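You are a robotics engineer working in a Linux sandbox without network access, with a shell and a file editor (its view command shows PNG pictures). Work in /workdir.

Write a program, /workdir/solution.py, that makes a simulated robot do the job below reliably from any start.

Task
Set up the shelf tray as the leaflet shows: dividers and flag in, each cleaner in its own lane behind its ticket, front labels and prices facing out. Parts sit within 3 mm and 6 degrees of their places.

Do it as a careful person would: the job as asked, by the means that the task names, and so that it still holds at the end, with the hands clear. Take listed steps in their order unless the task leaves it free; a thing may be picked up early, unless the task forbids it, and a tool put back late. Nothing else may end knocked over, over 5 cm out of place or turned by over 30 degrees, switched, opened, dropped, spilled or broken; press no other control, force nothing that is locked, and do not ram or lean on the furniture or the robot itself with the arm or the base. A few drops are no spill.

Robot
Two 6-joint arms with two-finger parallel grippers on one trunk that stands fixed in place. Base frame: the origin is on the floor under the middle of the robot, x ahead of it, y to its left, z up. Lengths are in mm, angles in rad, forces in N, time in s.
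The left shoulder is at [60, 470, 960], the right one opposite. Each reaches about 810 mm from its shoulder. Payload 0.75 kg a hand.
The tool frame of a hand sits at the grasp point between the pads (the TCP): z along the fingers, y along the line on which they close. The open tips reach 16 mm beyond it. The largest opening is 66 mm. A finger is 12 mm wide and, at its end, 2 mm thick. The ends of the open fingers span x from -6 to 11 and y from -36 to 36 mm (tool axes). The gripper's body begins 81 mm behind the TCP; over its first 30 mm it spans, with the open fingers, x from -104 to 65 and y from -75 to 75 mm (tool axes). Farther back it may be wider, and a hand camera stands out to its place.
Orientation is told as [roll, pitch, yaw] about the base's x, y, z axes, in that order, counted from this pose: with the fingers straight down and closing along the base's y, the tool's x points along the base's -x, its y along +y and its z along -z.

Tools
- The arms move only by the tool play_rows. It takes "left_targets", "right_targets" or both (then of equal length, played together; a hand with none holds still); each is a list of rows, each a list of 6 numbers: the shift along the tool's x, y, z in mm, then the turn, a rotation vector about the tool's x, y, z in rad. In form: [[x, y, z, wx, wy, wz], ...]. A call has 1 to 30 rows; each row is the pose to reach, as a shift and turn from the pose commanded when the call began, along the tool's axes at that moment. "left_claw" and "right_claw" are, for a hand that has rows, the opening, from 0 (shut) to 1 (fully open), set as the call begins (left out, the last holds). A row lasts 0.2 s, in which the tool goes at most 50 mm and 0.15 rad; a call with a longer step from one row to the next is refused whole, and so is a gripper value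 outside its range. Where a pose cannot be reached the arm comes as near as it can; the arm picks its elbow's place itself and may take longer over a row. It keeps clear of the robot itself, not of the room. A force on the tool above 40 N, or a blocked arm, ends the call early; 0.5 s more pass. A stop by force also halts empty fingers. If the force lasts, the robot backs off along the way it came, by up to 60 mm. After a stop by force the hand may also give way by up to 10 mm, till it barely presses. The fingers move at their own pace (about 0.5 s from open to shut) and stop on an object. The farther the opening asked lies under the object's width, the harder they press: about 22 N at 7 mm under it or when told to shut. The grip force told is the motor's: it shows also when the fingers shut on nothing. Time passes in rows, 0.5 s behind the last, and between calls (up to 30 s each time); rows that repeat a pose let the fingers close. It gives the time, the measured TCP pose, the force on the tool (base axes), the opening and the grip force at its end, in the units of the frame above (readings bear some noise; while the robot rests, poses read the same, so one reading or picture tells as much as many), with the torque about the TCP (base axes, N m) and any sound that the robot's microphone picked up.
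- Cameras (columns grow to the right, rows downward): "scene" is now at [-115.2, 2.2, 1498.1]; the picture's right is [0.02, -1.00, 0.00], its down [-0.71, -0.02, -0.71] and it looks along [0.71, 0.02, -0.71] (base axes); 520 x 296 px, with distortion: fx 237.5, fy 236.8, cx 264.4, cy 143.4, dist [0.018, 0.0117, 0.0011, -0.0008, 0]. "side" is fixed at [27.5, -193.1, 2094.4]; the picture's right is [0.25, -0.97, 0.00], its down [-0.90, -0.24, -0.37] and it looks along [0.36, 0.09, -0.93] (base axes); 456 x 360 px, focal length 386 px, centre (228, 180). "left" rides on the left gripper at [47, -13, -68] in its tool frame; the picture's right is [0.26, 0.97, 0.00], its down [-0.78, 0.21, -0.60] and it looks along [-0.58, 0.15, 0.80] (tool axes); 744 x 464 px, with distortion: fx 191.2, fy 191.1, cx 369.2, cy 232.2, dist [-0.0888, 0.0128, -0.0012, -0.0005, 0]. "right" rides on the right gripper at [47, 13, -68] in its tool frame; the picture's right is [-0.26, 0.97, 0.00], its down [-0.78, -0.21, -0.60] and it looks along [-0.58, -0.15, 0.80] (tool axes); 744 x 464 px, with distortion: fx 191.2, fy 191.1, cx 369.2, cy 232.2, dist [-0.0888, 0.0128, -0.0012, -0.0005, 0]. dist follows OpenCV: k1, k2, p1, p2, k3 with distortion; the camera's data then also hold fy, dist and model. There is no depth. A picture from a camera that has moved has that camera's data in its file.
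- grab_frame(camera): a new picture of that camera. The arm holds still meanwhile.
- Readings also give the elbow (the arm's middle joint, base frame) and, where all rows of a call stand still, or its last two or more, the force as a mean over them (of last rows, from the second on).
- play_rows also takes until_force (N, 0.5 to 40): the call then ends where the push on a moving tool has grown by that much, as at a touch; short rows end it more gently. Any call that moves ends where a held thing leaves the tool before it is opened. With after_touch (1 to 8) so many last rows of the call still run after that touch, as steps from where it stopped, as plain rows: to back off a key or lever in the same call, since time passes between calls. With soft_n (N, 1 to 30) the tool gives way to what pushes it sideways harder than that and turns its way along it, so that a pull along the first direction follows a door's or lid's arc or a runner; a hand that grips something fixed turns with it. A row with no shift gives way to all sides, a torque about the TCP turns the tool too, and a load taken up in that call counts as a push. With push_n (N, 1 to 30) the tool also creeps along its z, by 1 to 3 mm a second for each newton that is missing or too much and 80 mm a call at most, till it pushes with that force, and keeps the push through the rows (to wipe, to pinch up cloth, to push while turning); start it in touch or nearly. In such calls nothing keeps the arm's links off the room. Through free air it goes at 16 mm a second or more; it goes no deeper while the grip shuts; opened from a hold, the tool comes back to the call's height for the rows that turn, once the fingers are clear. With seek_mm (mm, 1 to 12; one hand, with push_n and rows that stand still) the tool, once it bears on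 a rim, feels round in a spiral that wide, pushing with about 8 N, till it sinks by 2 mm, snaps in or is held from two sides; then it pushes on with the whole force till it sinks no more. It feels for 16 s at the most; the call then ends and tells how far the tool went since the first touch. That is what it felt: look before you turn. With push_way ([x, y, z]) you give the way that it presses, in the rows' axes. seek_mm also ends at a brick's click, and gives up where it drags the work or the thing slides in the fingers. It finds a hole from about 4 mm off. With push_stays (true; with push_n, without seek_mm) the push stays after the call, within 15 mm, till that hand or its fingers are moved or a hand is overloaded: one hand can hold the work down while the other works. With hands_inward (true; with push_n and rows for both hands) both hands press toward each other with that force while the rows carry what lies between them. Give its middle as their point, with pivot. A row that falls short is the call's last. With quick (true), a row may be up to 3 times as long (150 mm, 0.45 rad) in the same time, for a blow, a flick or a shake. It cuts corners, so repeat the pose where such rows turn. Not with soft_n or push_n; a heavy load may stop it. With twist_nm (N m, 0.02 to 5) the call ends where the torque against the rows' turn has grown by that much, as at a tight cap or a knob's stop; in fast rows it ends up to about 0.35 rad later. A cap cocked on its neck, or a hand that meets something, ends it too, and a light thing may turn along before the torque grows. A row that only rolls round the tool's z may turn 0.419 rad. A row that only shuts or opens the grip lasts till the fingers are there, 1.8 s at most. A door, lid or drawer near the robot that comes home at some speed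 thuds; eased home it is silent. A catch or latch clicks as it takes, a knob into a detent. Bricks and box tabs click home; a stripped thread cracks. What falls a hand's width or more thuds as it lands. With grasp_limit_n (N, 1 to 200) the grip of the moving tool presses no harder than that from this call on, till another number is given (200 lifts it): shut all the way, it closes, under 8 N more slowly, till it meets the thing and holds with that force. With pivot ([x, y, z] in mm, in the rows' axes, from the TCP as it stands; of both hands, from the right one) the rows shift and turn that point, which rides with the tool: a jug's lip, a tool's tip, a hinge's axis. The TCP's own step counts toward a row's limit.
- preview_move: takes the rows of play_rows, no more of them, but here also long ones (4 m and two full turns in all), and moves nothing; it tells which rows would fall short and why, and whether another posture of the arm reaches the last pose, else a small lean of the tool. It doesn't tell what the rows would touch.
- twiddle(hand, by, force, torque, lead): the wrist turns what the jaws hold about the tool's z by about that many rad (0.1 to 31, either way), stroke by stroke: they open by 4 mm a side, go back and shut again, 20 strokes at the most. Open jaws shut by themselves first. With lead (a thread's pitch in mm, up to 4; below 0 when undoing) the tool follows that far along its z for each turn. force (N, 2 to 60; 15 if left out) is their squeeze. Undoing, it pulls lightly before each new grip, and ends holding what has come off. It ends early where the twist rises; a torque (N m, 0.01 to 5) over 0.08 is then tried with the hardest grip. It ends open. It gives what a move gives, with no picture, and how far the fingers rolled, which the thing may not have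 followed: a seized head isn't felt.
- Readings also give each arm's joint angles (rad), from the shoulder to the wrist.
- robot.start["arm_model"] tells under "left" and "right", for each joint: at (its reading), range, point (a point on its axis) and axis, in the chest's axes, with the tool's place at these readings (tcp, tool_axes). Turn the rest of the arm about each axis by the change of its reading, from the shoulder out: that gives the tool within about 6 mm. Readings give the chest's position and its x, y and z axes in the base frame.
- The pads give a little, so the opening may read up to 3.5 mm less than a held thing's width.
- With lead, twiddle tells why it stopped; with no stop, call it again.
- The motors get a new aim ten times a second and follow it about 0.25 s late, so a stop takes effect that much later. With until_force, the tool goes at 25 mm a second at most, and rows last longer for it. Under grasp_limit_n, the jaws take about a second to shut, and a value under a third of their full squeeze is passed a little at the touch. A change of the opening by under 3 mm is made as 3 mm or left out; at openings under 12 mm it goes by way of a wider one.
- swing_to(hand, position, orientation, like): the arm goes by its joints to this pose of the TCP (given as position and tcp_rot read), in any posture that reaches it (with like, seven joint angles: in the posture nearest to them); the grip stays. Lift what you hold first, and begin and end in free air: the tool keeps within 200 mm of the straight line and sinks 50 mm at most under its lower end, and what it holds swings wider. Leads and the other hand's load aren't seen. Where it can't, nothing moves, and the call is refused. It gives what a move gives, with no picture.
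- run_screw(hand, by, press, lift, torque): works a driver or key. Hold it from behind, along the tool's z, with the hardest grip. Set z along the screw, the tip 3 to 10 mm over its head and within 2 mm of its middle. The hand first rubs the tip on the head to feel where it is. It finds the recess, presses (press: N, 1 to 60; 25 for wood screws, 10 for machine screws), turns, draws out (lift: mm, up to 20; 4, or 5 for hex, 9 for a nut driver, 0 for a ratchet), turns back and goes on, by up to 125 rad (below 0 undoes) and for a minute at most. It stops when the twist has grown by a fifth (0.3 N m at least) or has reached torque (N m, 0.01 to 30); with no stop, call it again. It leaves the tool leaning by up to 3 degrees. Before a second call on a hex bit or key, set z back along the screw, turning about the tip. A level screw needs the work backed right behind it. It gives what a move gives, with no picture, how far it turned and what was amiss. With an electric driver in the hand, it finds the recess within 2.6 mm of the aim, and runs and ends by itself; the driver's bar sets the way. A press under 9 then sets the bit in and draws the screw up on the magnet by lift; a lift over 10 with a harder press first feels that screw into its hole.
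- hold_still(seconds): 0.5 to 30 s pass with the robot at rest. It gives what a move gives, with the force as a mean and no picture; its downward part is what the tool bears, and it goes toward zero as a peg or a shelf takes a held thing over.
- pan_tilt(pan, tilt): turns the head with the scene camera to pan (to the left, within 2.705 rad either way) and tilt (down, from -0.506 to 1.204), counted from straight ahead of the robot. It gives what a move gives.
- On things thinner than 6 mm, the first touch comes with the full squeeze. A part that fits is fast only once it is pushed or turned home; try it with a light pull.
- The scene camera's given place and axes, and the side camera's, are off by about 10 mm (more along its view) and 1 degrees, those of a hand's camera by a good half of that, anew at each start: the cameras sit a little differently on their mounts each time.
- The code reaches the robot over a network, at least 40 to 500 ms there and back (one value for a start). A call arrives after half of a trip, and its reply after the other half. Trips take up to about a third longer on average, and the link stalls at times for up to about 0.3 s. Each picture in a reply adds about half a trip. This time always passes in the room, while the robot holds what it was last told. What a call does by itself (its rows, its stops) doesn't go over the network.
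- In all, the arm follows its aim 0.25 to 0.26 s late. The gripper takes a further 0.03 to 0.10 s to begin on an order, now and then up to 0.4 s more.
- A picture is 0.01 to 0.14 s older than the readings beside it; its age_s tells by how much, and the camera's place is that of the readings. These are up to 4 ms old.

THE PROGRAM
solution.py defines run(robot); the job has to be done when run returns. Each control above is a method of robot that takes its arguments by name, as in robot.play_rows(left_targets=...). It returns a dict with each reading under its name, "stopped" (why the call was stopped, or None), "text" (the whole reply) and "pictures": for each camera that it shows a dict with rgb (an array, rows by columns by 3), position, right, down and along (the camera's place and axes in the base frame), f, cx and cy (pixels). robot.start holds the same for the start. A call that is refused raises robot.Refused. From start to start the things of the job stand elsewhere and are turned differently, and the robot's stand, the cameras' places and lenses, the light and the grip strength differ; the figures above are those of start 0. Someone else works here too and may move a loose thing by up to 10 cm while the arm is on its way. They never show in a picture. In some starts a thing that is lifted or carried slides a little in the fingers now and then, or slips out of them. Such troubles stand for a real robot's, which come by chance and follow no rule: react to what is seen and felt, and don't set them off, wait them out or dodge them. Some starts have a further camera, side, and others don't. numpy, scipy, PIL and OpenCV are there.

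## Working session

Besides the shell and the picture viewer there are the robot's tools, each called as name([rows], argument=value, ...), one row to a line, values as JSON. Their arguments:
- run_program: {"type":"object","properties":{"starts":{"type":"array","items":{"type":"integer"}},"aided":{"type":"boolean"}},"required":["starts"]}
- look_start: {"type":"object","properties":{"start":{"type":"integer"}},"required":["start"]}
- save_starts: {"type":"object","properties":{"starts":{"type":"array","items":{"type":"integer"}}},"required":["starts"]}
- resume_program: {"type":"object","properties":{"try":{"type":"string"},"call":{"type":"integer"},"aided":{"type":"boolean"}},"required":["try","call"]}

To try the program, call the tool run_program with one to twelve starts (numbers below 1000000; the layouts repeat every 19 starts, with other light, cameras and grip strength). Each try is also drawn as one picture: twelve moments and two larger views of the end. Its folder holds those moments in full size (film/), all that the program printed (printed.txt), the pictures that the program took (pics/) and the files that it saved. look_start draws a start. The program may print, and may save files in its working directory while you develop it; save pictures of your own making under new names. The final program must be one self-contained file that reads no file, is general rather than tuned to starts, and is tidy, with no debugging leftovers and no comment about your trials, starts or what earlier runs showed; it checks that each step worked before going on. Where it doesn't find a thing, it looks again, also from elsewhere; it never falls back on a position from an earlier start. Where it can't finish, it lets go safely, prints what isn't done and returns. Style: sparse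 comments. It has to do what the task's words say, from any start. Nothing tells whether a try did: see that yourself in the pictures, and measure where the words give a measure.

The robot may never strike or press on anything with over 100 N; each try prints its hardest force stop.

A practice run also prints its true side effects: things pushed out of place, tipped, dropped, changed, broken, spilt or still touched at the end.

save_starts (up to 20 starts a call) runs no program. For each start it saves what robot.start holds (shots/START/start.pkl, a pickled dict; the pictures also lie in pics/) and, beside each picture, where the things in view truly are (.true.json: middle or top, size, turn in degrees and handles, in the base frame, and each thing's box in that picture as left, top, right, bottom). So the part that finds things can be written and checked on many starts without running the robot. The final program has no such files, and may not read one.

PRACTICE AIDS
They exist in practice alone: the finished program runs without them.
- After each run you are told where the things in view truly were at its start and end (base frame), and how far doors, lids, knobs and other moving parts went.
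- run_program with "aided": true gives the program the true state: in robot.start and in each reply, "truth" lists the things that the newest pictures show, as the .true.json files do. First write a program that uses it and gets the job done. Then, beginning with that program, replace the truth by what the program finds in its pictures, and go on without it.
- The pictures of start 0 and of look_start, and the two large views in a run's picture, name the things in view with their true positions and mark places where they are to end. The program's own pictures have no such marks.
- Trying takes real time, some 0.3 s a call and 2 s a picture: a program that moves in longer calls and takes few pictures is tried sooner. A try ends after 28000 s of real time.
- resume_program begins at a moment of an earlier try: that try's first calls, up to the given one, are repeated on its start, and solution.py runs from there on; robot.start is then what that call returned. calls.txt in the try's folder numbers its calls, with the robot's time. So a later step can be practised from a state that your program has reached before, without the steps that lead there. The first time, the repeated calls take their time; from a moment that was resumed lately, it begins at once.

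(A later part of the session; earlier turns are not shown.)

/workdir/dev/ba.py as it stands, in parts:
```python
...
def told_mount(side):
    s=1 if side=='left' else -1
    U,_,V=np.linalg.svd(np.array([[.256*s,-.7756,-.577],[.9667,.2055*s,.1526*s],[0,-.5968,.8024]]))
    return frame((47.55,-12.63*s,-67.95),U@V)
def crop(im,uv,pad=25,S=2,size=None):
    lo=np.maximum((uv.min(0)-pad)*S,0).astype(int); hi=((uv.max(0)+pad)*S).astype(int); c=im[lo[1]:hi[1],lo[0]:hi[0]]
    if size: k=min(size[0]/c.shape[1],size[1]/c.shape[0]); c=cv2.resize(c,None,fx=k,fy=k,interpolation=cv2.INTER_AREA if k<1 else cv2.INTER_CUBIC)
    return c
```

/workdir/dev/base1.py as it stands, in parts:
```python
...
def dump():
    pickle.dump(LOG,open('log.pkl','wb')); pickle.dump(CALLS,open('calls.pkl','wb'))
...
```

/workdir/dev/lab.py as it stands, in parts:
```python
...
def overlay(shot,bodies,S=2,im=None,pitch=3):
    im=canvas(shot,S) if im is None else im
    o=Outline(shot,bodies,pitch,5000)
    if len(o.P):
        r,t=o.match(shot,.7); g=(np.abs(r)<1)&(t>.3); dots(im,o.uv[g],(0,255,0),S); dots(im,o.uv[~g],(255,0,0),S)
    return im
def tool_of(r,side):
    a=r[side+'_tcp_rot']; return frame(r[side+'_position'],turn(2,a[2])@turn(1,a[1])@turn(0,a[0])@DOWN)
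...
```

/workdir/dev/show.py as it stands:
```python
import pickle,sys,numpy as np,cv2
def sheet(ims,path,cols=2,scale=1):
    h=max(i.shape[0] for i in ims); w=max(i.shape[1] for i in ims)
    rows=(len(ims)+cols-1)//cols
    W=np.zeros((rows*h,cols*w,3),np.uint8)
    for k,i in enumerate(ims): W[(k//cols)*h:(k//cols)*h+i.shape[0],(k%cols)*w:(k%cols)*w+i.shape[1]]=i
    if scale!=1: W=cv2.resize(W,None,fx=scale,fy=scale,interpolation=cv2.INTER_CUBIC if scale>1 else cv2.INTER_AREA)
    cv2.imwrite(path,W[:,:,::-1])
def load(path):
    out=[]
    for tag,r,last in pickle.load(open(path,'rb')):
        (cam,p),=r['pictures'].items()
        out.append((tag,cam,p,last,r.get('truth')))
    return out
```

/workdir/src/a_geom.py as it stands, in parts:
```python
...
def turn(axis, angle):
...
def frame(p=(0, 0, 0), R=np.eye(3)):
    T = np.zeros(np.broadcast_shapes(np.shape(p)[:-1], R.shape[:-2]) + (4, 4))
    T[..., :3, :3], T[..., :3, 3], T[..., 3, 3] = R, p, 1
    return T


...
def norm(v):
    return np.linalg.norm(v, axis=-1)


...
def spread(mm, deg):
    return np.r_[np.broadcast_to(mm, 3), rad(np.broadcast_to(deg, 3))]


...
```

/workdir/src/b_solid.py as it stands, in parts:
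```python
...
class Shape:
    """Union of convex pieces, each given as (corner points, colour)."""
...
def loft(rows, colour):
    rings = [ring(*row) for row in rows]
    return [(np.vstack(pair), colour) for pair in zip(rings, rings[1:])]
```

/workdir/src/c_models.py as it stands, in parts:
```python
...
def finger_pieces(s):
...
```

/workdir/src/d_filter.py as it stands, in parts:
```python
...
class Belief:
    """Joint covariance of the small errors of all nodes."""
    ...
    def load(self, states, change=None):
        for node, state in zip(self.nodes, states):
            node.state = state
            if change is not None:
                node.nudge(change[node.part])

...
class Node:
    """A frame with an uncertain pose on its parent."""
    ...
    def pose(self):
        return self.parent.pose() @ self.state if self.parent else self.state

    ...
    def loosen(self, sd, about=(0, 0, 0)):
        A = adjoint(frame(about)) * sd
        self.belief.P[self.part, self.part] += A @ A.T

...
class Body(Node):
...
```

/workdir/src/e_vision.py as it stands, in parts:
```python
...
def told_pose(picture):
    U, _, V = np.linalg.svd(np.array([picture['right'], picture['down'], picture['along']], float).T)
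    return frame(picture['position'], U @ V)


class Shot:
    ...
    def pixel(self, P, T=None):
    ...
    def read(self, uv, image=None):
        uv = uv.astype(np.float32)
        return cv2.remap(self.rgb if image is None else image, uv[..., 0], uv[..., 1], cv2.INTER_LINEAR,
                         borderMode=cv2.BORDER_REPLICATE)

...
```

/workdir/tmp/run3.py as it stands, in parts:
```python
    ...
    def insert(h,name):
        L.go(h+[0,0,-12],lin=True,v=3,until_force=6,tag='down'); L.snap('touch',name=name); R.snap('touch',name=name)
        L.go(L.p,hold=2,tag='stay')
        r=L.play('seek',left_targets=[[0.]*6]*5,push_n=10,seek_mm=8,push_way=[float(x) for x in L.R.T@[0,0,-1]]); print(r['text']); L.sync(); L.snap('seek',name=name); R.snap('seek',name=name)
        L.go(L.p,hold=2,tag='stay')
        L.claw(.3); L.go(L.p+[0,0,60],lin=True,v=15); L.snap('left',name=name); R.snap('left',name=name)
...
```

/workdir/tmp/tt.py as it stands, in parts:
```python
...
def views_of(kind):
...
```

View /workdir/tmp/a.png

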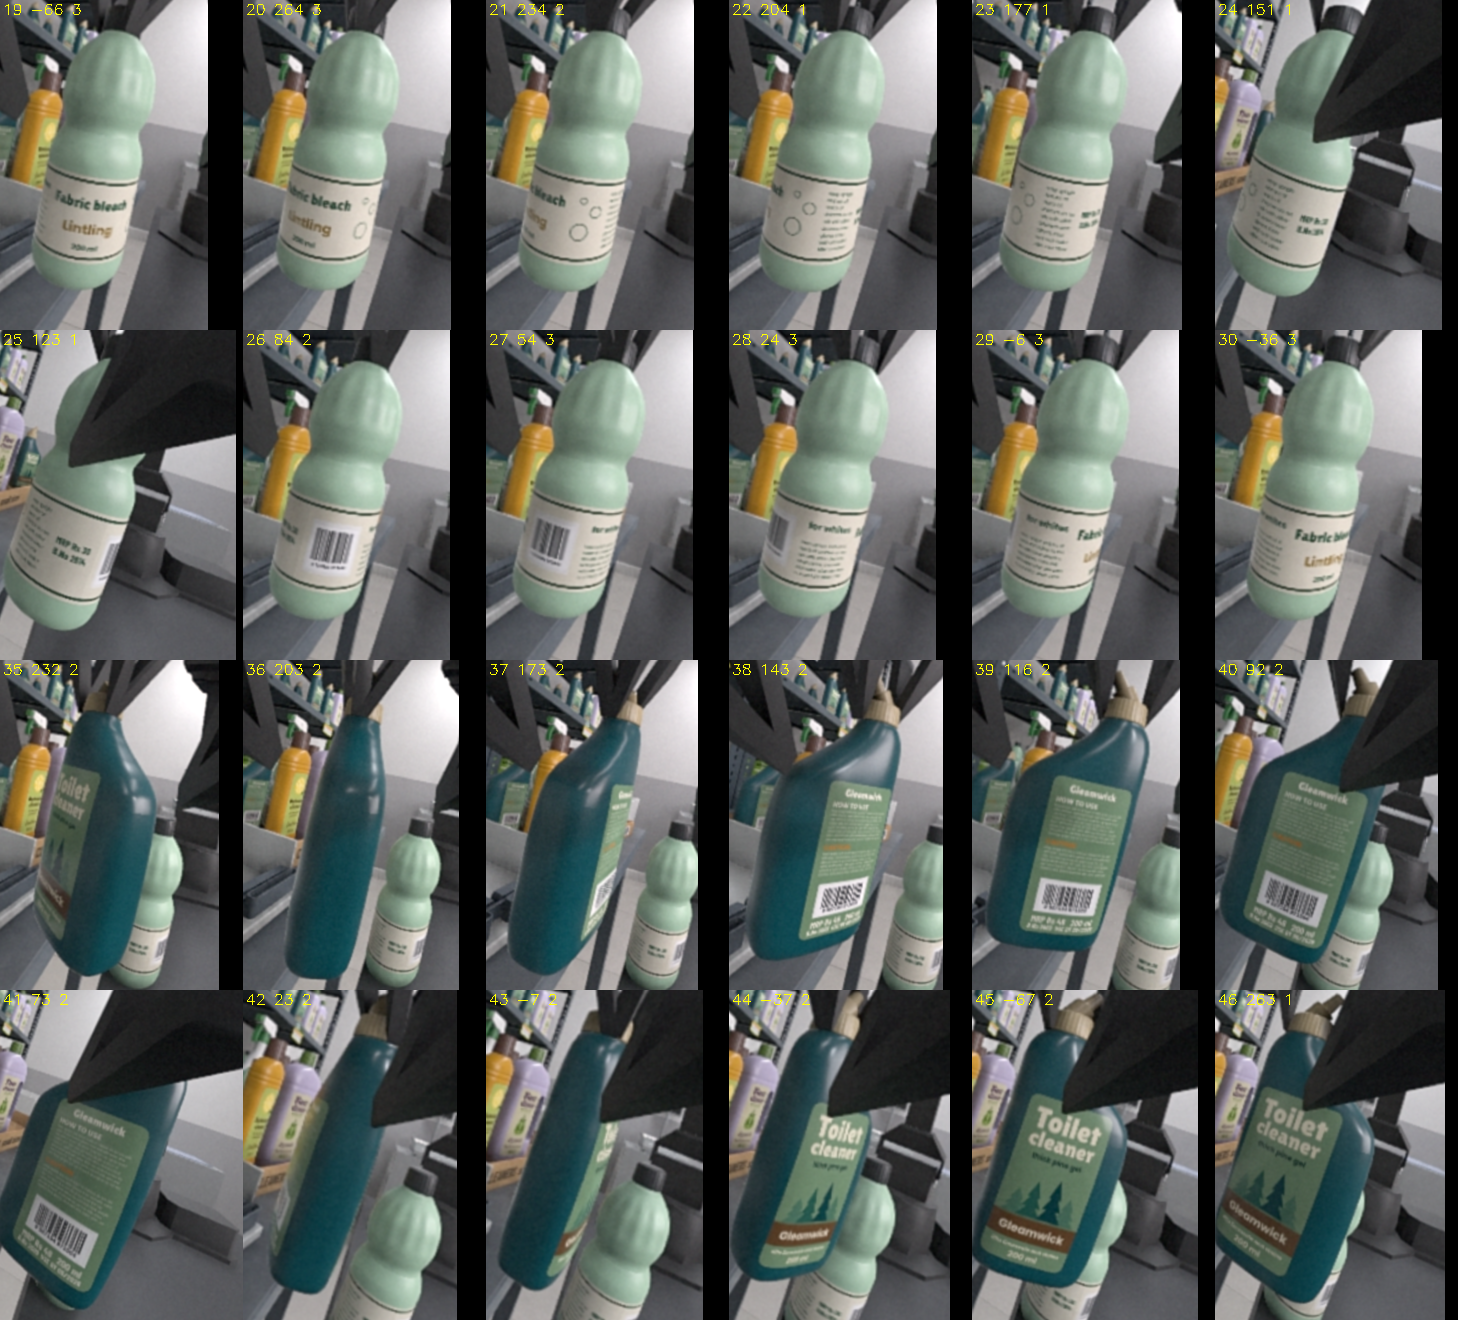

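View /workdir/tmp/b.png

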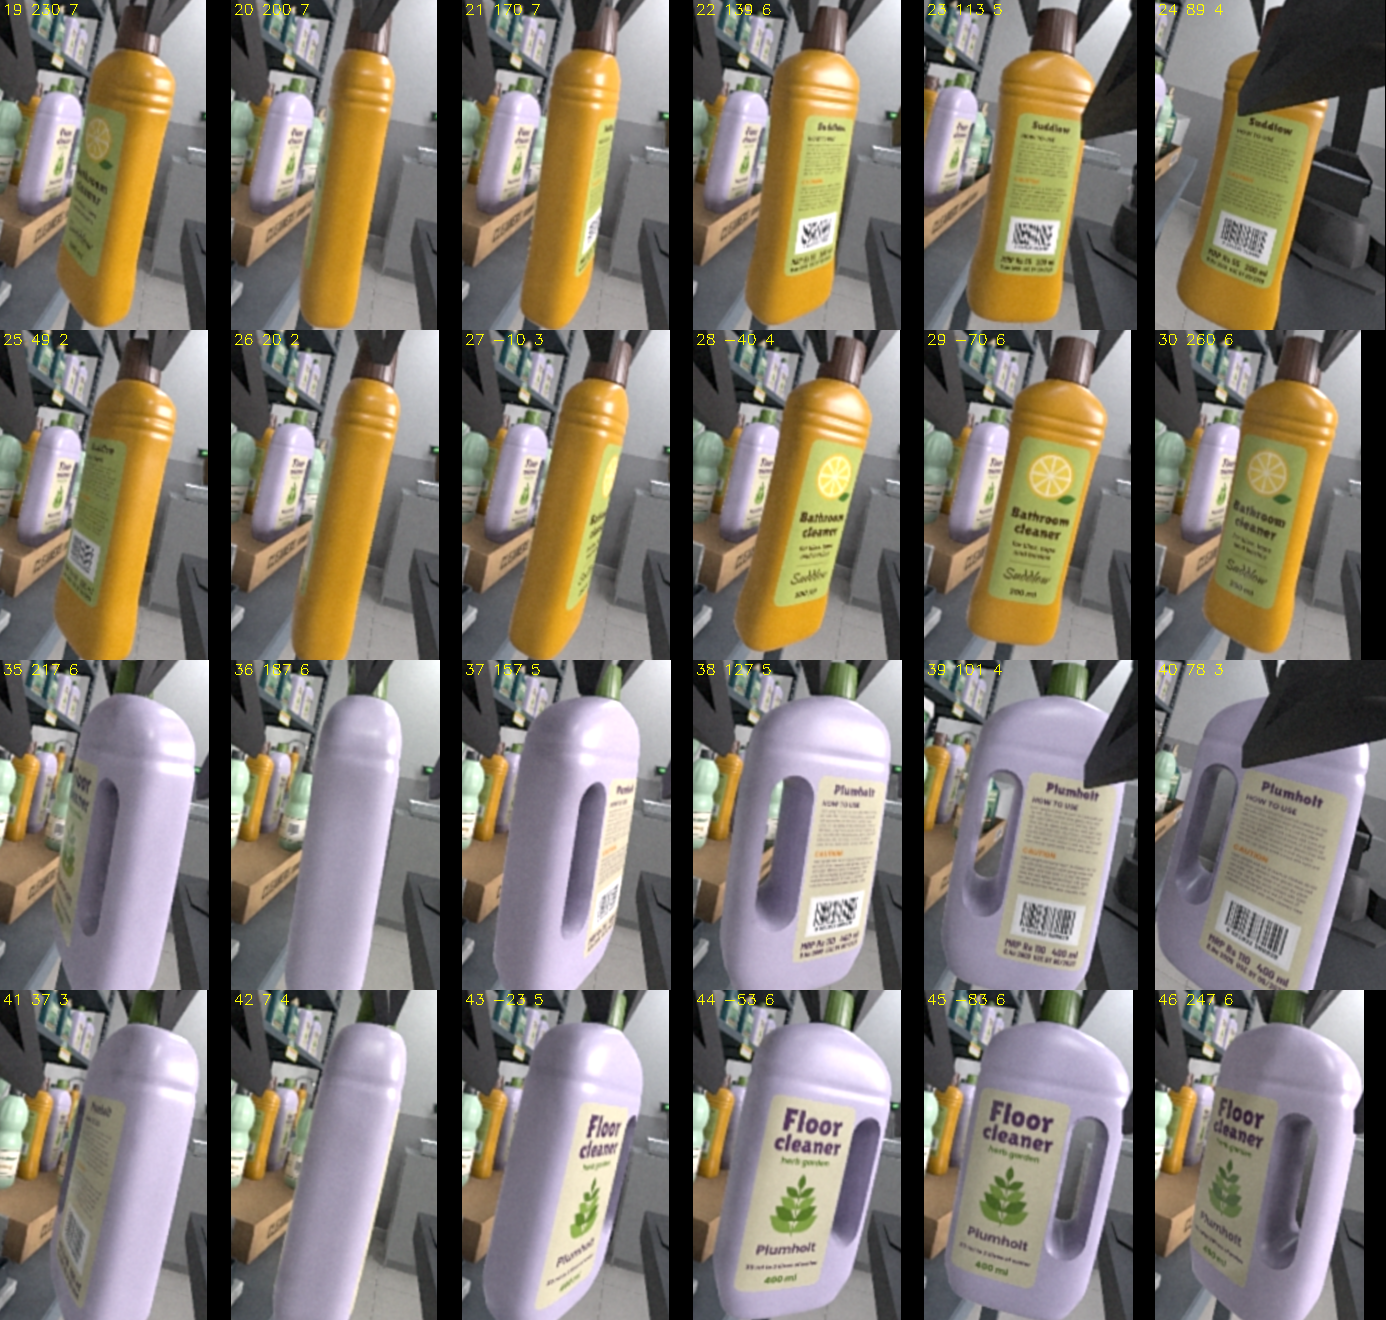

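```bash
cd /workdir && cat >> src/b_solid.py <<'EOF'


def surface(rows, angle, z):
    """Points of a loft at some bearings and heights."""
    depth, width, y, power = (np.interp(z, [row[0] for row in rows], [row[k] for row in rows]) for k in (1, 2, 3, 4))
    c, s = np.cos(angle), np.sin(angle)
    r = (np.abs(c) ** power + np.abs(s) ** power) ** (-1 / power)
    return np.stack(np.broadcast_arrays(depth * r * c, y + width * r * s, z), -1)


def sticker(rows, side, y, z, colour):
    """A label on the front (side -1) or back (side 1) of a loft."""
    Y, Z = (a.ravel() for a in np.meshgrid(np.linspace(*y, 5), z))
    depth, width, mid, power = (np.interp(Z, [row[0] for row in rows], [row[k] for row in rows]) for k in (1, 2, 3, 4))
    X = depth * (1 - np.abs((Y - mid) / width) ** power) ** (1 / power) + .5
    return np.vstack([np.c_[side * X, Y, Z], np.c_[side * (X - .1), Y, Z][[0, 4, 5, 9]]]), colour
EOF
cat > tmp/bot.py <<'EOF'
__name__='x'
exec(open('tmp/tt.py').read())
MINT,TEAL,ORANGE,LILAC=(130,175,150),(15,70,75),(200,135,15),(160,150,195)
def rowsof(t,n,pre='',round_=False):
    return [(t[f'{pre}z{k}'],t[f'{pre}d{k}'],t[f'{pre}d{k}'] if round_ else t[f'{pre}w{k}'],t.get(f'{pre}y{k}',0),2 if round_ else t.get(f'p{k}',t['p'])) for k in range(n)]
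def cap(t,col): return loft([(t['c0'],t['cr'],t['cr'],t.get('cy',0),2),(t['c1'],t['ct'],t['ct'],t.get('cy',0),2)],col)
def init(rows,**k):
    for i,r in enumerate(rows):
        for n,v in zip('zdwy',r): k[f'{n}{i}']=float(v)
    return k
def m_bleach(t):
    r=rowsof(t,10,round_=True); R=t['d3']+.2
    return {'b':loft(r,MINT)+cap(t,(35,35,38))+loft([(t['l0'],R,R,0,2),(t['l1'],R,R,0,2)],(170,165,150))}
def m_toilet(t):
    r=rowsof(t,7)
    return {'b':loft(r,TEAL)+cap(t,(160,140,105))+[sticker(r,s,(t['ly0'],t['ly1']),(t['l0'],t['l1']),(85,125,90)) for s in (-1,1)]}
def m_bath(t):
    r=rowsof(t,8)
    return {'b':loft(r,ORANGE)+cap(t,(75,45,35))+[sticker(r,s,(-t['ly'],t['ly']),(t['l0'],t['l1']),(150,170,80)) for s in (-1,1)]}
def m_jug(t):
    r=rowsof(t,7)
    return {'b':loft(r,LILAC)+cap(t,(60,95,30))+[sticker(r,s,(t['ly0'],t['ly1']),(t['l0'],t['l1']),(170,165,135)) for s in (-1,1)]}
MAKE=dict(bleach=m_bleach,toilet=m_toilet,bath=m_bath,jug=m_jug)
TH=dict(bleach=init([(0,20),(3,24),(9,26),(68,26),(78,24),(88,19.5),(100,23.5),(114,24),(126,20),(135,13)],c0=137,c1=152,cr=11.5,ct=11.5,l0=16,l1=64),
 toilet=init([(0,14,30,0),(5,17,33.5,0),(40,18,34.5,0),(85,18,33,0),(100,16,27,4),(113,13,17,13),(127,11,12,17)],p=3,p5=2.2,p6=2,c0=128,c1=141,cr=12,ct=12,cy=17,ly0=-22,ly1=22,l0=10,l1=94),
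 bath=init([(0,14,24),(5,17,27.5),(20,17,27.5),(70,16,24.5),(120,17,26.5),(138,17,27.5),(149,15,21),(155,12,13)],p=3.5,p6=2.6,p7=2,c0=156,c1=179,cr=13,ct=13,ly=18,l0=28,l1=118),
 jug=init([(0,17,37,0),(6,21,42,0),(20,21.5,43,0),(135,21.5,43,0),(150,20,37,2),(160,16,26,6),(165,12,13,9)],p=4,p4=3.5,p5=2.6,p6=2,c0=165,c1=186,cr=12,ct=12,cy=9,ly0=-10,ly1=34,l0=20,l1=122))
HGT=dict(bleach=152,toilet=157,bath=179,jug=186)
def setup(kind,th):
    b=Belief(); views=[]; errs={}
    shape=Shape(MAKE[kind](th)['b']); F=[Shape(finger_pieces(s)) for s in (-1,1)]
    for run,i,p,last,t in views_of(kind):
        k=int(run.split('start')[1]); tool=told_pose(p)@inv(told_mount('left'))
        if run not in errs: errs[run]=Node(b,None,tool,spread(7,2.5)); errs[run].T0=tool
        d=inv(errs[run].T0)@tool; moved=norm(d[:3,3])>2
        tn=Node(b,errs[run],d,spread(4,1.5) if moved else spread(.7,.2)); cam=Node(b,tn,MOUNTS[k,'left'],spread(0,0))
        fs=[Body(b,'f',F[j],tn,frame((0,s*33,0))) for j,s in enumerate((-1,1))]
        R=tool_of(last,'right')[:3,:3]; up=-R[:,2]; R=rot(np.cross(UP,up))@turn(2,rad(t['yaw']+90))
        body=Body(b,'b',shape,None,frame(t['centre'],R)@frame((0,0,-HGT[kind]/2)),spread(0,0)); body.loosen(spread(.6,(3,3,.6)),(0,0,HGT[kind]/2))
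        views.append((Shot(p,cam,fs+[body]),[body]))
    return b,views
def show(views,path,n=12):
    ims=[]
    for sh,(body,) in views[::max(1,len(views)//n)][:n]:
        uv=sh.pixel(put(body.pose(),body.shape.corners)); ims.append(crop(overlay(sh,[body],4,pitch=2),uv,6,4,(250,480))[::-1,::-1])
    sheet(ims,path,6)
if len(sys.argv)>1:
    kind=sys.argv[1]; f=f'tmp/th_{kind}.pkl'; th=pickle.load(open(f,'rb')) if os.path.exists(f) and 'new' not in sys.argv else TH[kind]
    for a in sys.argv[2:]:
        if '=' in a: k,v=a.split('='); th[k]=float(v)
    b,views=setup(kind,th); P0=b.P.copy(); t0=time.time()
    q=[fit(sh,bs[0],need=.25) for sh,bs in views]; print(np.array(q,float),(time.time()-t0)/len(q))
    b.P=P0
    free=[k for k in th if not (k[0]=='z' or k=='c1' and kind!='toilet')]
    psd={k:(.4 if k[0]=='p' else 2.5) for k in free}
    ba(b,views,MAKE[kind],th,free,psd=psd); pickle.dump(th,open(f,'wb')); show(views,'tmp/a.png')
    pickle.dump([(sh.camera.pose(),bs[0].pose()) for sh,bs in views],open(f'tmp/poses_{kind}.pkl','wb'))
EOF
python3 tmp/bot.py bleach new
```

```text
[0.5  0.48 0.48 0.5  0.5  0.57 0.48 0.47 0.51 0.48 0.51 0.53] 0.08525445063908894
c0=136.79(1.23) cr=12.89(0.33) ct=9.65(0.40) l0=17.51(0.19) l1=64.00(2.50) d0=20.18(0.36) d1=23.64(0.23) d2=25.93(0.14) d3=26.01(0.07) d4=23.05(0.17) d5=22.47(0.26) d6=26.11(0.16) d7=25.07(0.14) d8=19.86(0.19) d9=12.66(0.36)
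res [0.31 0.27 0.29 0.25 0.24 0.21 0.23 0.23 0.25 0.27 0.31 0.3 ]
```

View /workdir/tmp/a.png

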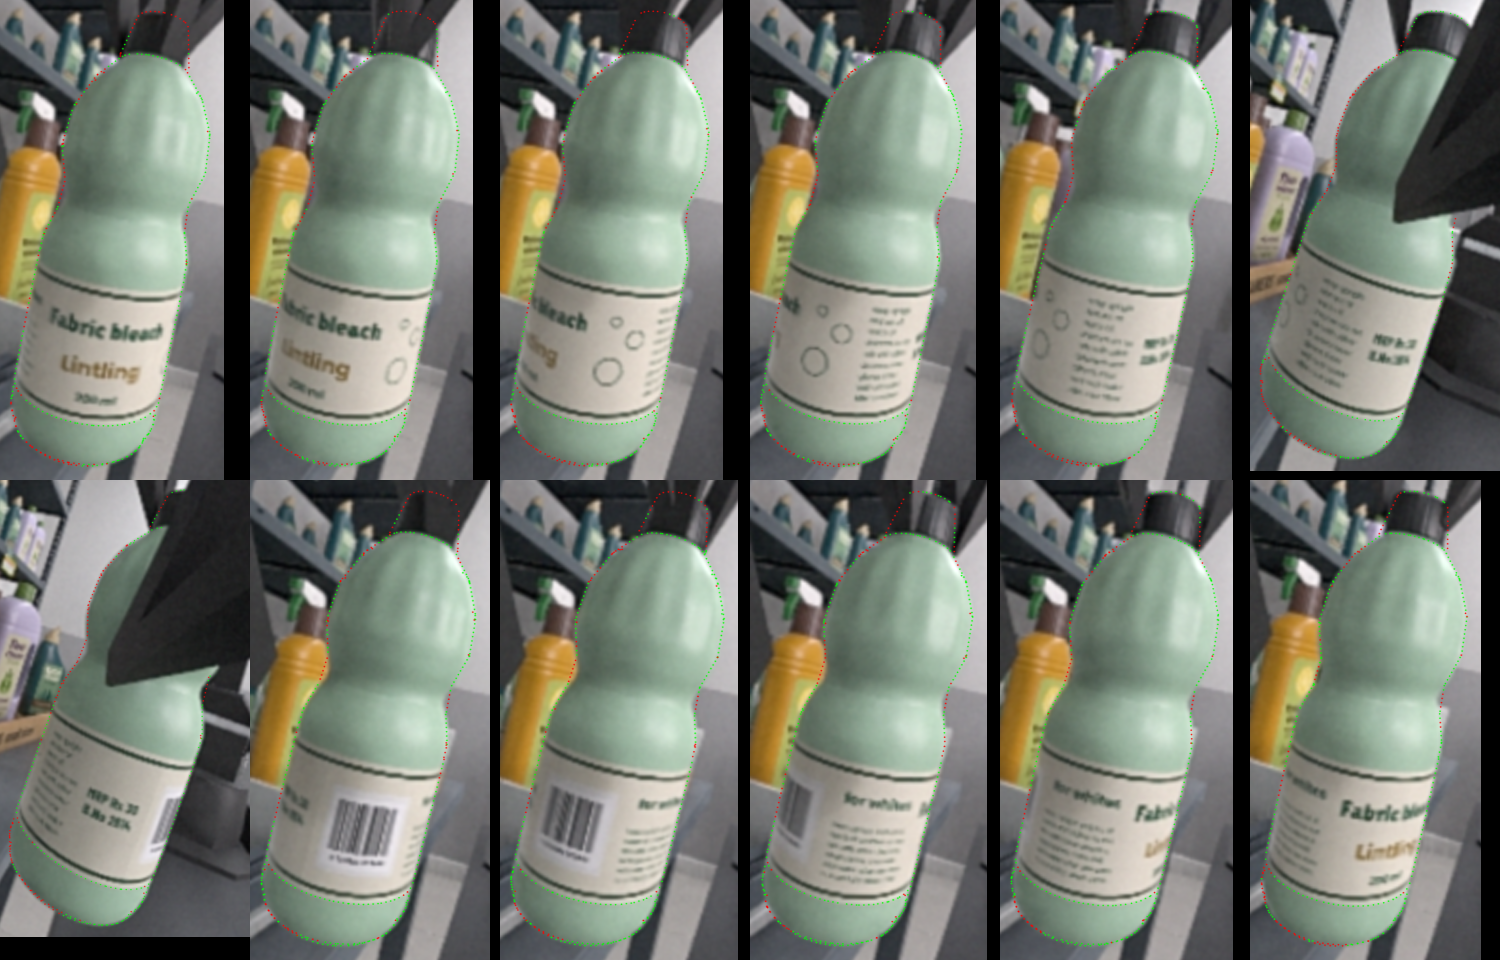

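```bash
cd /workdir && sed -i "s/free=\[k for k in th if not (k\[0\]=='z' or k=='c1' and kind!='toilet')\]/free=[k for k in th if not (k in('z0','z1','z2') or k=='c1' and kind!='toilet')]/" tmp/bot.py && sed -i "s/def show(views,path,n=12)/def show(views,path,n=6)/; s/show(views,'tmp\/a.png')/show(views,f'tmp\/s_{kind}.png')/" tmp/bot.py && (python3 tmp/bot.py bleach z4=74 z5=82 d5=21 z6=98 z3=66 cr=11.5 ct=11.5 l1=64; python3 tmp/bot.py toilet new; python3 tmp/bot.py bath new; python3 tmp/bot.py jug new) && python3 -c "
import cv2,sys; sys.path.insert(0,'dev')
from show import *
sheet([cv2.imread(f'tmp/s_{k}.png')[:,:,::-1] for k in ('toilet','bath','jug')],'tmp/a.png',1)"
```

```text
[0.6  0.6  0.57 0.61 0.59 0.58 0.57 0.64 0.66 0.65 0.62 0.61] 0.06056298812230428
c0=136.82(2.49) cr=11.90(0.36) ct=10.89(0.29) l0=18.15(0.19) l1=64.00(2.50) d0=19.99(0.37) d1=23.75(0.25) d2=26.21(0.15) z3=69.22(0.58) d3=26.24(0.08) z4=74.96(0.47) d4=24.97(0.22) z5=83.09(0.41) d5=21.11(0.14) z6=98.99(0.61) d6=26.02(0.15) z7=114.96(0.47) d7=25.19(0.16) z8=126.35(0.48) d8=20.37(0.31) z9=136.93(0.28) d9=11.14(0.36)
res [0.2  0.2  0.2  0.2  0.18 0.21 0.18 0.19 0.18 0.19 0.2  0.21]
[0.26 0.31 0.19 0.23 0.32 0.38 0.41 0.34 0.22 0.39 0.35 0.38] 0.048513591289520264
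p=3.26(0.10) p5=2.33(0.25) p6=2.02(0.27) c0=128.25(1.97) c1=139.67(1.06) cr=12.65(0.45) ct=11.59(0.35) cy=15.37(0.63) ly0=-21.02(1.66) ly1=25.26(0.62) l0=10.05(0.29) l1=92.55(0.72) d0=15.61(0.40) w0=29.40(0.53) y0=-0.71(0.65) d1=17.66(0.30) w1=32.85(0.35) y1=-0.99(0.63) d2=17.97(0.27) w2=34.15(0.31) y2=-1.00(0.57) z3=85.07(0.82) d3=17.23(0.31) w3=33.96(0.37) y3=-0.50(0.55) z4=98.20(1.17) d4=15.98(0.40) w4=28.19(0.65) y4=5.19(0.75) z5=114.73(1.01) d5=14.74(0.51) w5=18.83(0.56) y5=15.44(0.64) z6=128.39(0.96) d6=12.07(0.50) w6=12.05(0.66) y6=16.40(0.68)
res [0.31 0.16 0.31 0.35 0.25 0.38 0.37 0.28 0.36 0.4  0.27 0.36]
[0.47 0.46 0.49 0.49 0.64 0.53 0.57 0.48 0.48 0.48 0.56 0.55 0.54 0.6  0.43 0.46 0.55 0.36 0.42 0.43] 0.10847069025039673
p=3.22(0.06) p6=2.45(0.19) p7=2.00(0.21) c0=155.43(0.49) cr=13.54(0.13) ct=11.92(0.24) ly=18.81(0.06) l0=28.74(0.24) l1=119.00(0.30) d0=13.64(0.23) w0=24.09(0.25) d1=16.73(0.14) w1=27.79(0.15) d2=16.15(0.13) w2=26.71(0.17) z3=69.24(0.68) d3=16.02(0.14) w3=24.66(0.10) z4=119.08(0.32) d4=16.19(0.12) w4=26.37(0.14) z5=139.16(0.35) d5=16.66(0.21) w5=27.89(0.21) z6=148.48(0.33) d6=14.77(0.41) w6=20.96(0.48) z7=153.42(0.28) d7=12.34(0.49) w7=12.50(0.62)
res [0.24 0.2  0.22 0.33 0.34 0.28 0.31 0.26 0.22 0.2  0.3  0.25 0.3  0.35 0.34 0.39 0.26 0.49 0.49 0.38]
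[0.48 0.57 0.48 0.33 0.39 0.38 0.49 0.48 0.44 0.46 0.42 0.43 0.42 0.47 0.43 0.36 0.41 0.37 0.3  0.52] 0.07423912286758423
p=4.14(0.05) p4=3.50(0.25) p5=2.38(0.14) p6=1.95(0.22) c0=164.97(2.50) cr=11.46(0.47) ct=10.15(0.46) cy=7.14(0.46) ly0=-11.50(0.31) ly1=35.96(0.32) l0=22.92(0.23) l1=123.91(0.28) d0=16.58(0.25) w0=33.32(0.30) y0=0.63(0.36) d1=20.50(0.17) w1=37.79(0.20) y1=0.77(0.32) d2=21.56(0.11) w2=43.09(0.14) y2=0.17(0.32) z3=136.47(0.53) d3=20.90(0.14) w3=43.32(0.15) y3=-0.08(0.32) z4=152.25(0.36) d4=20.00(0.40) w4=37.20(0.35) y4=2.86(0.36) z5=161.18(0.32) d5=17.10(0.40) w5=25.64(0.44) y5=4.77(0.36) z6=165.54(0.33) d6=12.10(0.59) w6=12.61(0.90) y6=4.23(0.46)
res [0.21 0.28 0.23 0.41 0.29 0.21 0.21 0.22 0.19 0.22 0.25 0.28 0.38 0.48 0.36 0.37 0.23 0.31 0.22 0.33]
```

View /workdir/tmp/a.png

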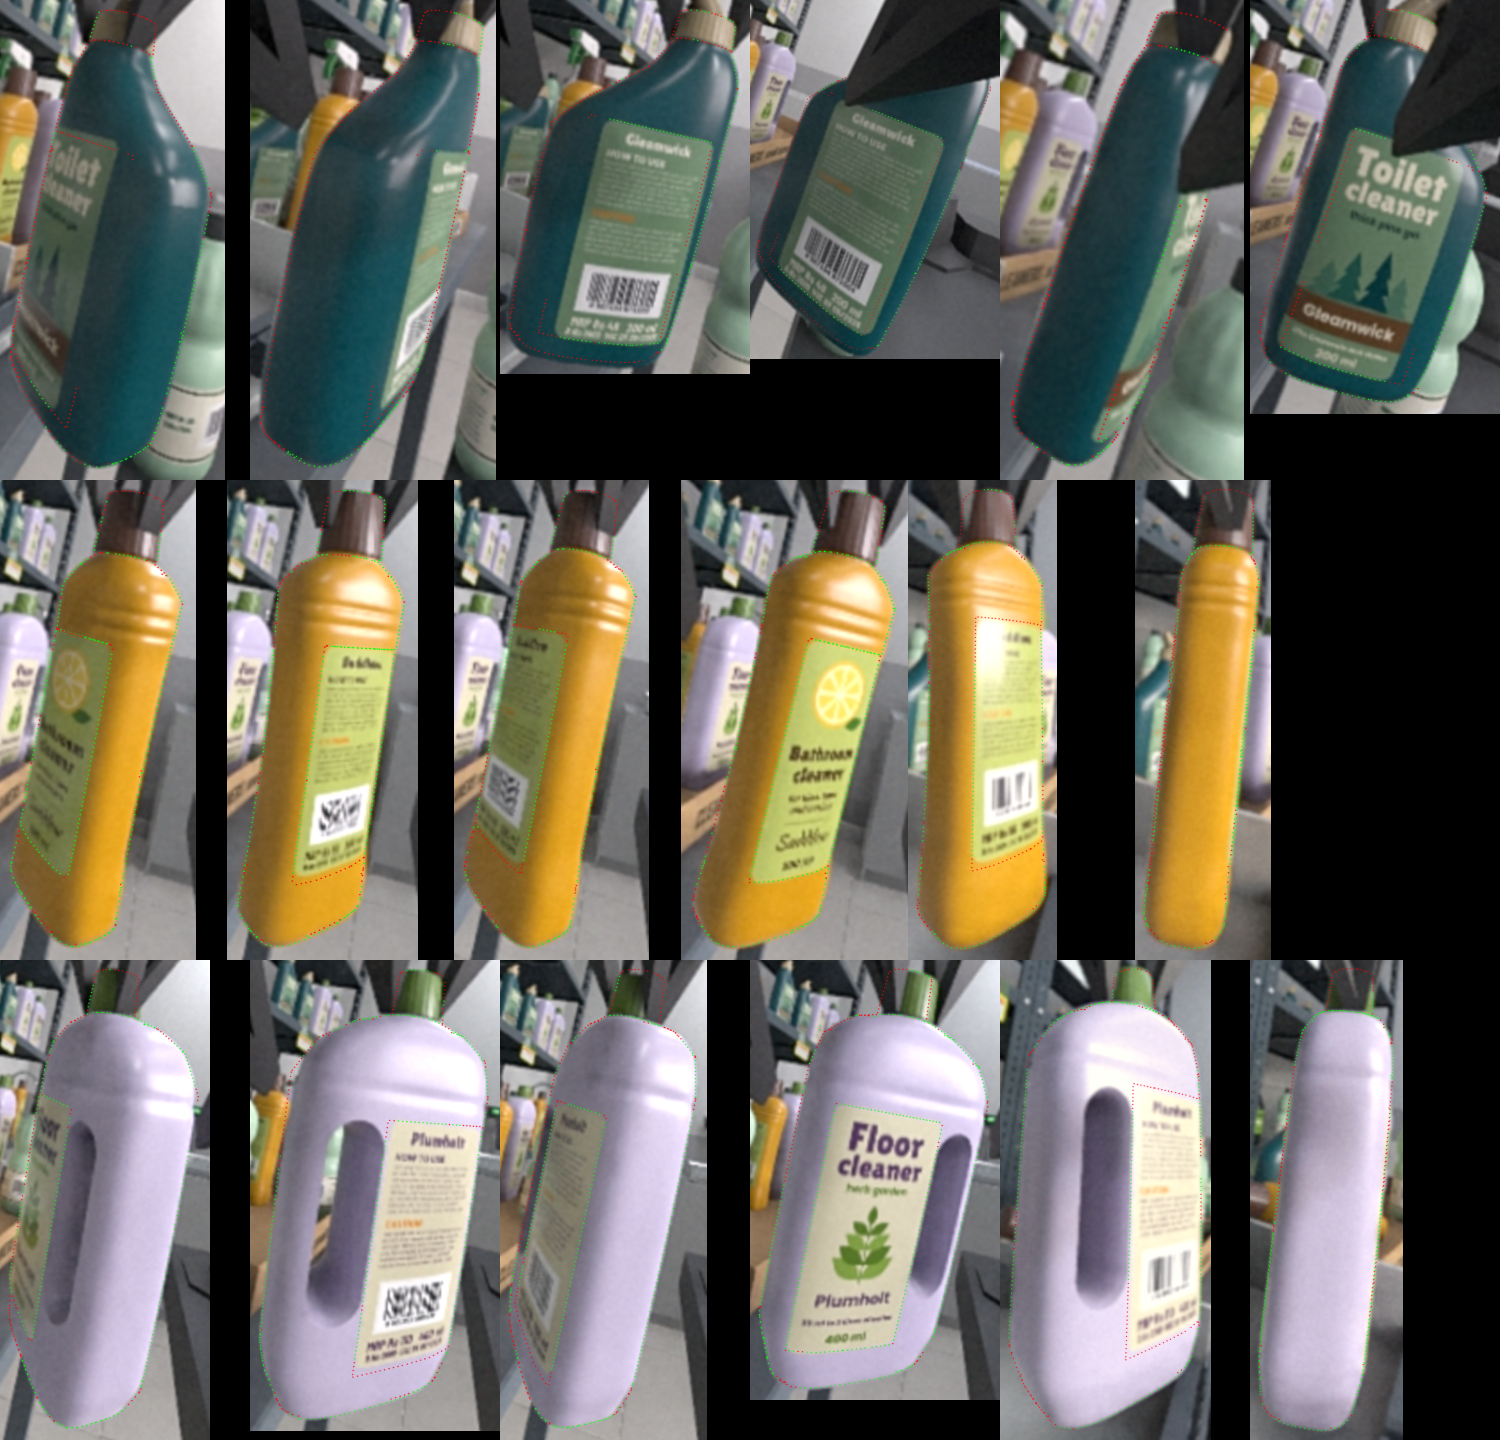

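```bash
cd /workdir && python3 - <<'EOF'
s=open('src/b_solid.py').read()
i=s.index('def sticker')
s=s[:i]+'''def sticker(rows, side, y, z, colour):
    """A label on the front (side -1) or the back (side 1) of a loft."""
    Y, Z = (a.ravel() for a in np.meshgrid(np.linspace(*y, 7), z))
    depth, width, mid, power = (np.interp(Z, [row[0] for row in rows], [row[k] for row in rows]) for k in (1, 2, 3, 4))
    X = max(row[1] for row in rows if row[0] > z[0] - 12) * (1 - np.abs((Y - mid) / width) ** power) ** (1 / power)
    return np.c_[side * (X + .3), Y, Z], colour
'''
open('src/b_solid.py','w').write(s)
s=open('tmp/bot.py').read()
s=s.replace("[sticker(r,s,(t['ly0'],t['ly1']),(t['l0'],t['l1']),(85,125,90)) for s in (-1,1)]","labels(r,t,(85,125,90))")
s=s.replace("[sticker(r,s,(-t['ly'],t['ly']),(t['l0'],t['l1']),(150,170,80)) for s in (-1,1)]","labels(r,t,(150,170,80))")
s=s.replace("[sticker(r,s,(t['ly0'],t['ly1']),(t['l0'],t['l1']),(170,165,135)) for s in (-1,1)]","labels(r,t,(170,165,135))")
s=s.replace("def init(","def labels(r,t,c): return [sticker(r,-1,(t['ly0'],t['ly1']),(t['l0'],t['l1']),c),sticker(r,1,(t['by0'],t['by1']),(t['b0'],t['b1']),c)]\ndef init(")
s=s.replace("free=[k for k in th if not (","th.pop('ly',0); free=[k for k in th if not (k in ('y0','y1','y2') or ")
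open('tmp/bot.py','w').write(s)
EOF
(python3 tmp/bot.py toilet y0=0 y1=0 y2=0 y3=0 y4=6 y5=16 y6=17 cy=16.5 ly0=-18 ly1=28 by0=-16 by1=27 b0=11 b1=92;  python3 tmp/bot.py bath ly0=-18.8 ly1=18.8 by0=-18 by1=18 b0=33 b1=118; python3 tmp/bot.py jug y0=0 y1=0 y2=0 by0=-9 by1=35 b0=26 b1=121 cy=4 y6=4) && python3 -c "
import cv2,sys; sys.path.insert(0,'dev')
from show import *
sheet([cv2.imread(f'tmp/s_{k}.png')[:,:,::-1] for k in ('toilet','jug')],'tmp/a.png',1)"
```

```text
[0.4  0.41 0.42 0.48 0.61 0.53 0.48 0.49 0.49 0.58 0.47 0.45] 0.09089535474777222
p=3.32(0.08) p5=2.23(0.22) p6=2.01(0.28) c0=128.35(1.36) c1=139.28(0.95) cr=12.82(0.37) ct=11.64(0.33) cy=17.15(0.35) ly0=-14.98(0.24) ly1=28.49(0.29) l0=10.21(0.28) l1=93.36(0.67) d0=15.71(0.34) w0=29.37(0.44) d1=17.79(0.27) w1=31.97(0.30) d2=18.07(0.19) w2=33.68(0.27) z3=84.94(0.85) d3=17.15(0.31) w3=33.99(0.32) y3=0.94(0.20) z4=96.29(1.01) d4=16.17(0.39) w4=28.71(0.57) y4=6.07(0.50) z5=115.06(1.05) d5=14.84(0.48) w5=18.79(0.53) y5=17.46(0.44) z6=128.04(0.86) d6=12.19(0.48) w6=12.09(0.64) y6=17.81(0.47) by0=-14.37(0.21) by1=27.47(0.26) b0=11.75(0.28) b1=91.14(0.63)
res [0.23 0.15 0.16 0.16 0.11 0.14 0.16 0.21 0.18 0.27 0.14 0.2 ]
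[0.68 0.57 0.53 0.7  0.71 0.67 0.63 0.52 0.65 0.72 0.79 0.67 0.64 0.65 0.46 0.47 0.72 0.61 0.52 0.46] 0.0683582067489624
p=3.28(0.06) p6=2.36(0.18) p7=1.99(0.21) c0=155.26(0.38) cr=13.49(0.12) ct=11.78(0.22) l0=29.58(0.22) l1=119.77(0.27) d0=12.68(0.21) w0=23.19(0.25) d1=16.51(0.14) w1=27.21(0.14) d2=16.42(0.16) w2=26.59(0.16) z3=68.51(0.81) d3=15.98(0.14) w3=24.36(0.11) z4=119.82(0.29) d4=16.16(0.10) w4=26.27(0.13) z5=140.12(0.31) d5=16.22(0.22) w5=27.73(0.20) z6=149.17(0.32) d6=14.46(0.43) w6=19.87(0.43) z7=153.53(0.24) d7=11.94(0.47) w7=11.91(0.57) ly0=-18.94(0.12) ly1=19.42(0.13) by0=-18.63(0.12) by1=18.20(0.12) b0=31.26(0.23) b1=117.81(0.29)
res [0.29 0.21 0.19 0.21 0.2  0.18 0.24 0.2  0.23 0.2  0.21 0.23 0.26 0.3  0.32 0.4  0.31 0.26 0.33 0.44]
[0.59 0.6  0.6  0.52 0.56 0.52 0.53 0.55 0.7  0.75 0.75 0.65 0.53 0.6  0.52 0.59 0.7  0.79 0.64 0.58] 0.10026483535766602
p=4.16(0.05) p4=3.45(0.24) p5=2.19(0.12) p6=1.99(0.22) c0=165.05(2.49) cr=12.47(0.37) ct=10.75(0.27) cy=3.80(0.24) ly0=-11.66(0.13) ly1=35.98(0.13) l0=23.71(0.21) l1=124.50(0.24) d0=15.18(0.23) w0=32.18(0.30) d1=20.05(0.16) w1=36.89(0.19) d2=21.29(0.07) w2=42.80(0.12) z3=137.47(0.47) d3=21.09(0.14) w3=43.29(0.13) y3=-0.55(0.15) z4=153.39(0.31) d4=19.83(0.39) w4=36.61(0.33) y4=2.83(0.21) z5=161.79(0.26) d5=17.43(0.39) w5=24.67(0.42) y5=4.41(0.21) z6=165.70(0.29) d6=12.22(0.59) w6=12.75(0.93) y6=3.61(0.37) by0=-11.75(0.15) by1=35.16(0.13) b0=25.08(0.21) b1=122.20(0.24)
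res [0.22 0.28 0.25 0.45 0.2  0.12 0.15 0.27 0.19 0.15 0.17 0.26 0.29 0.24 0.32 0.31 0.19 0.18 0.23 0.38]
```

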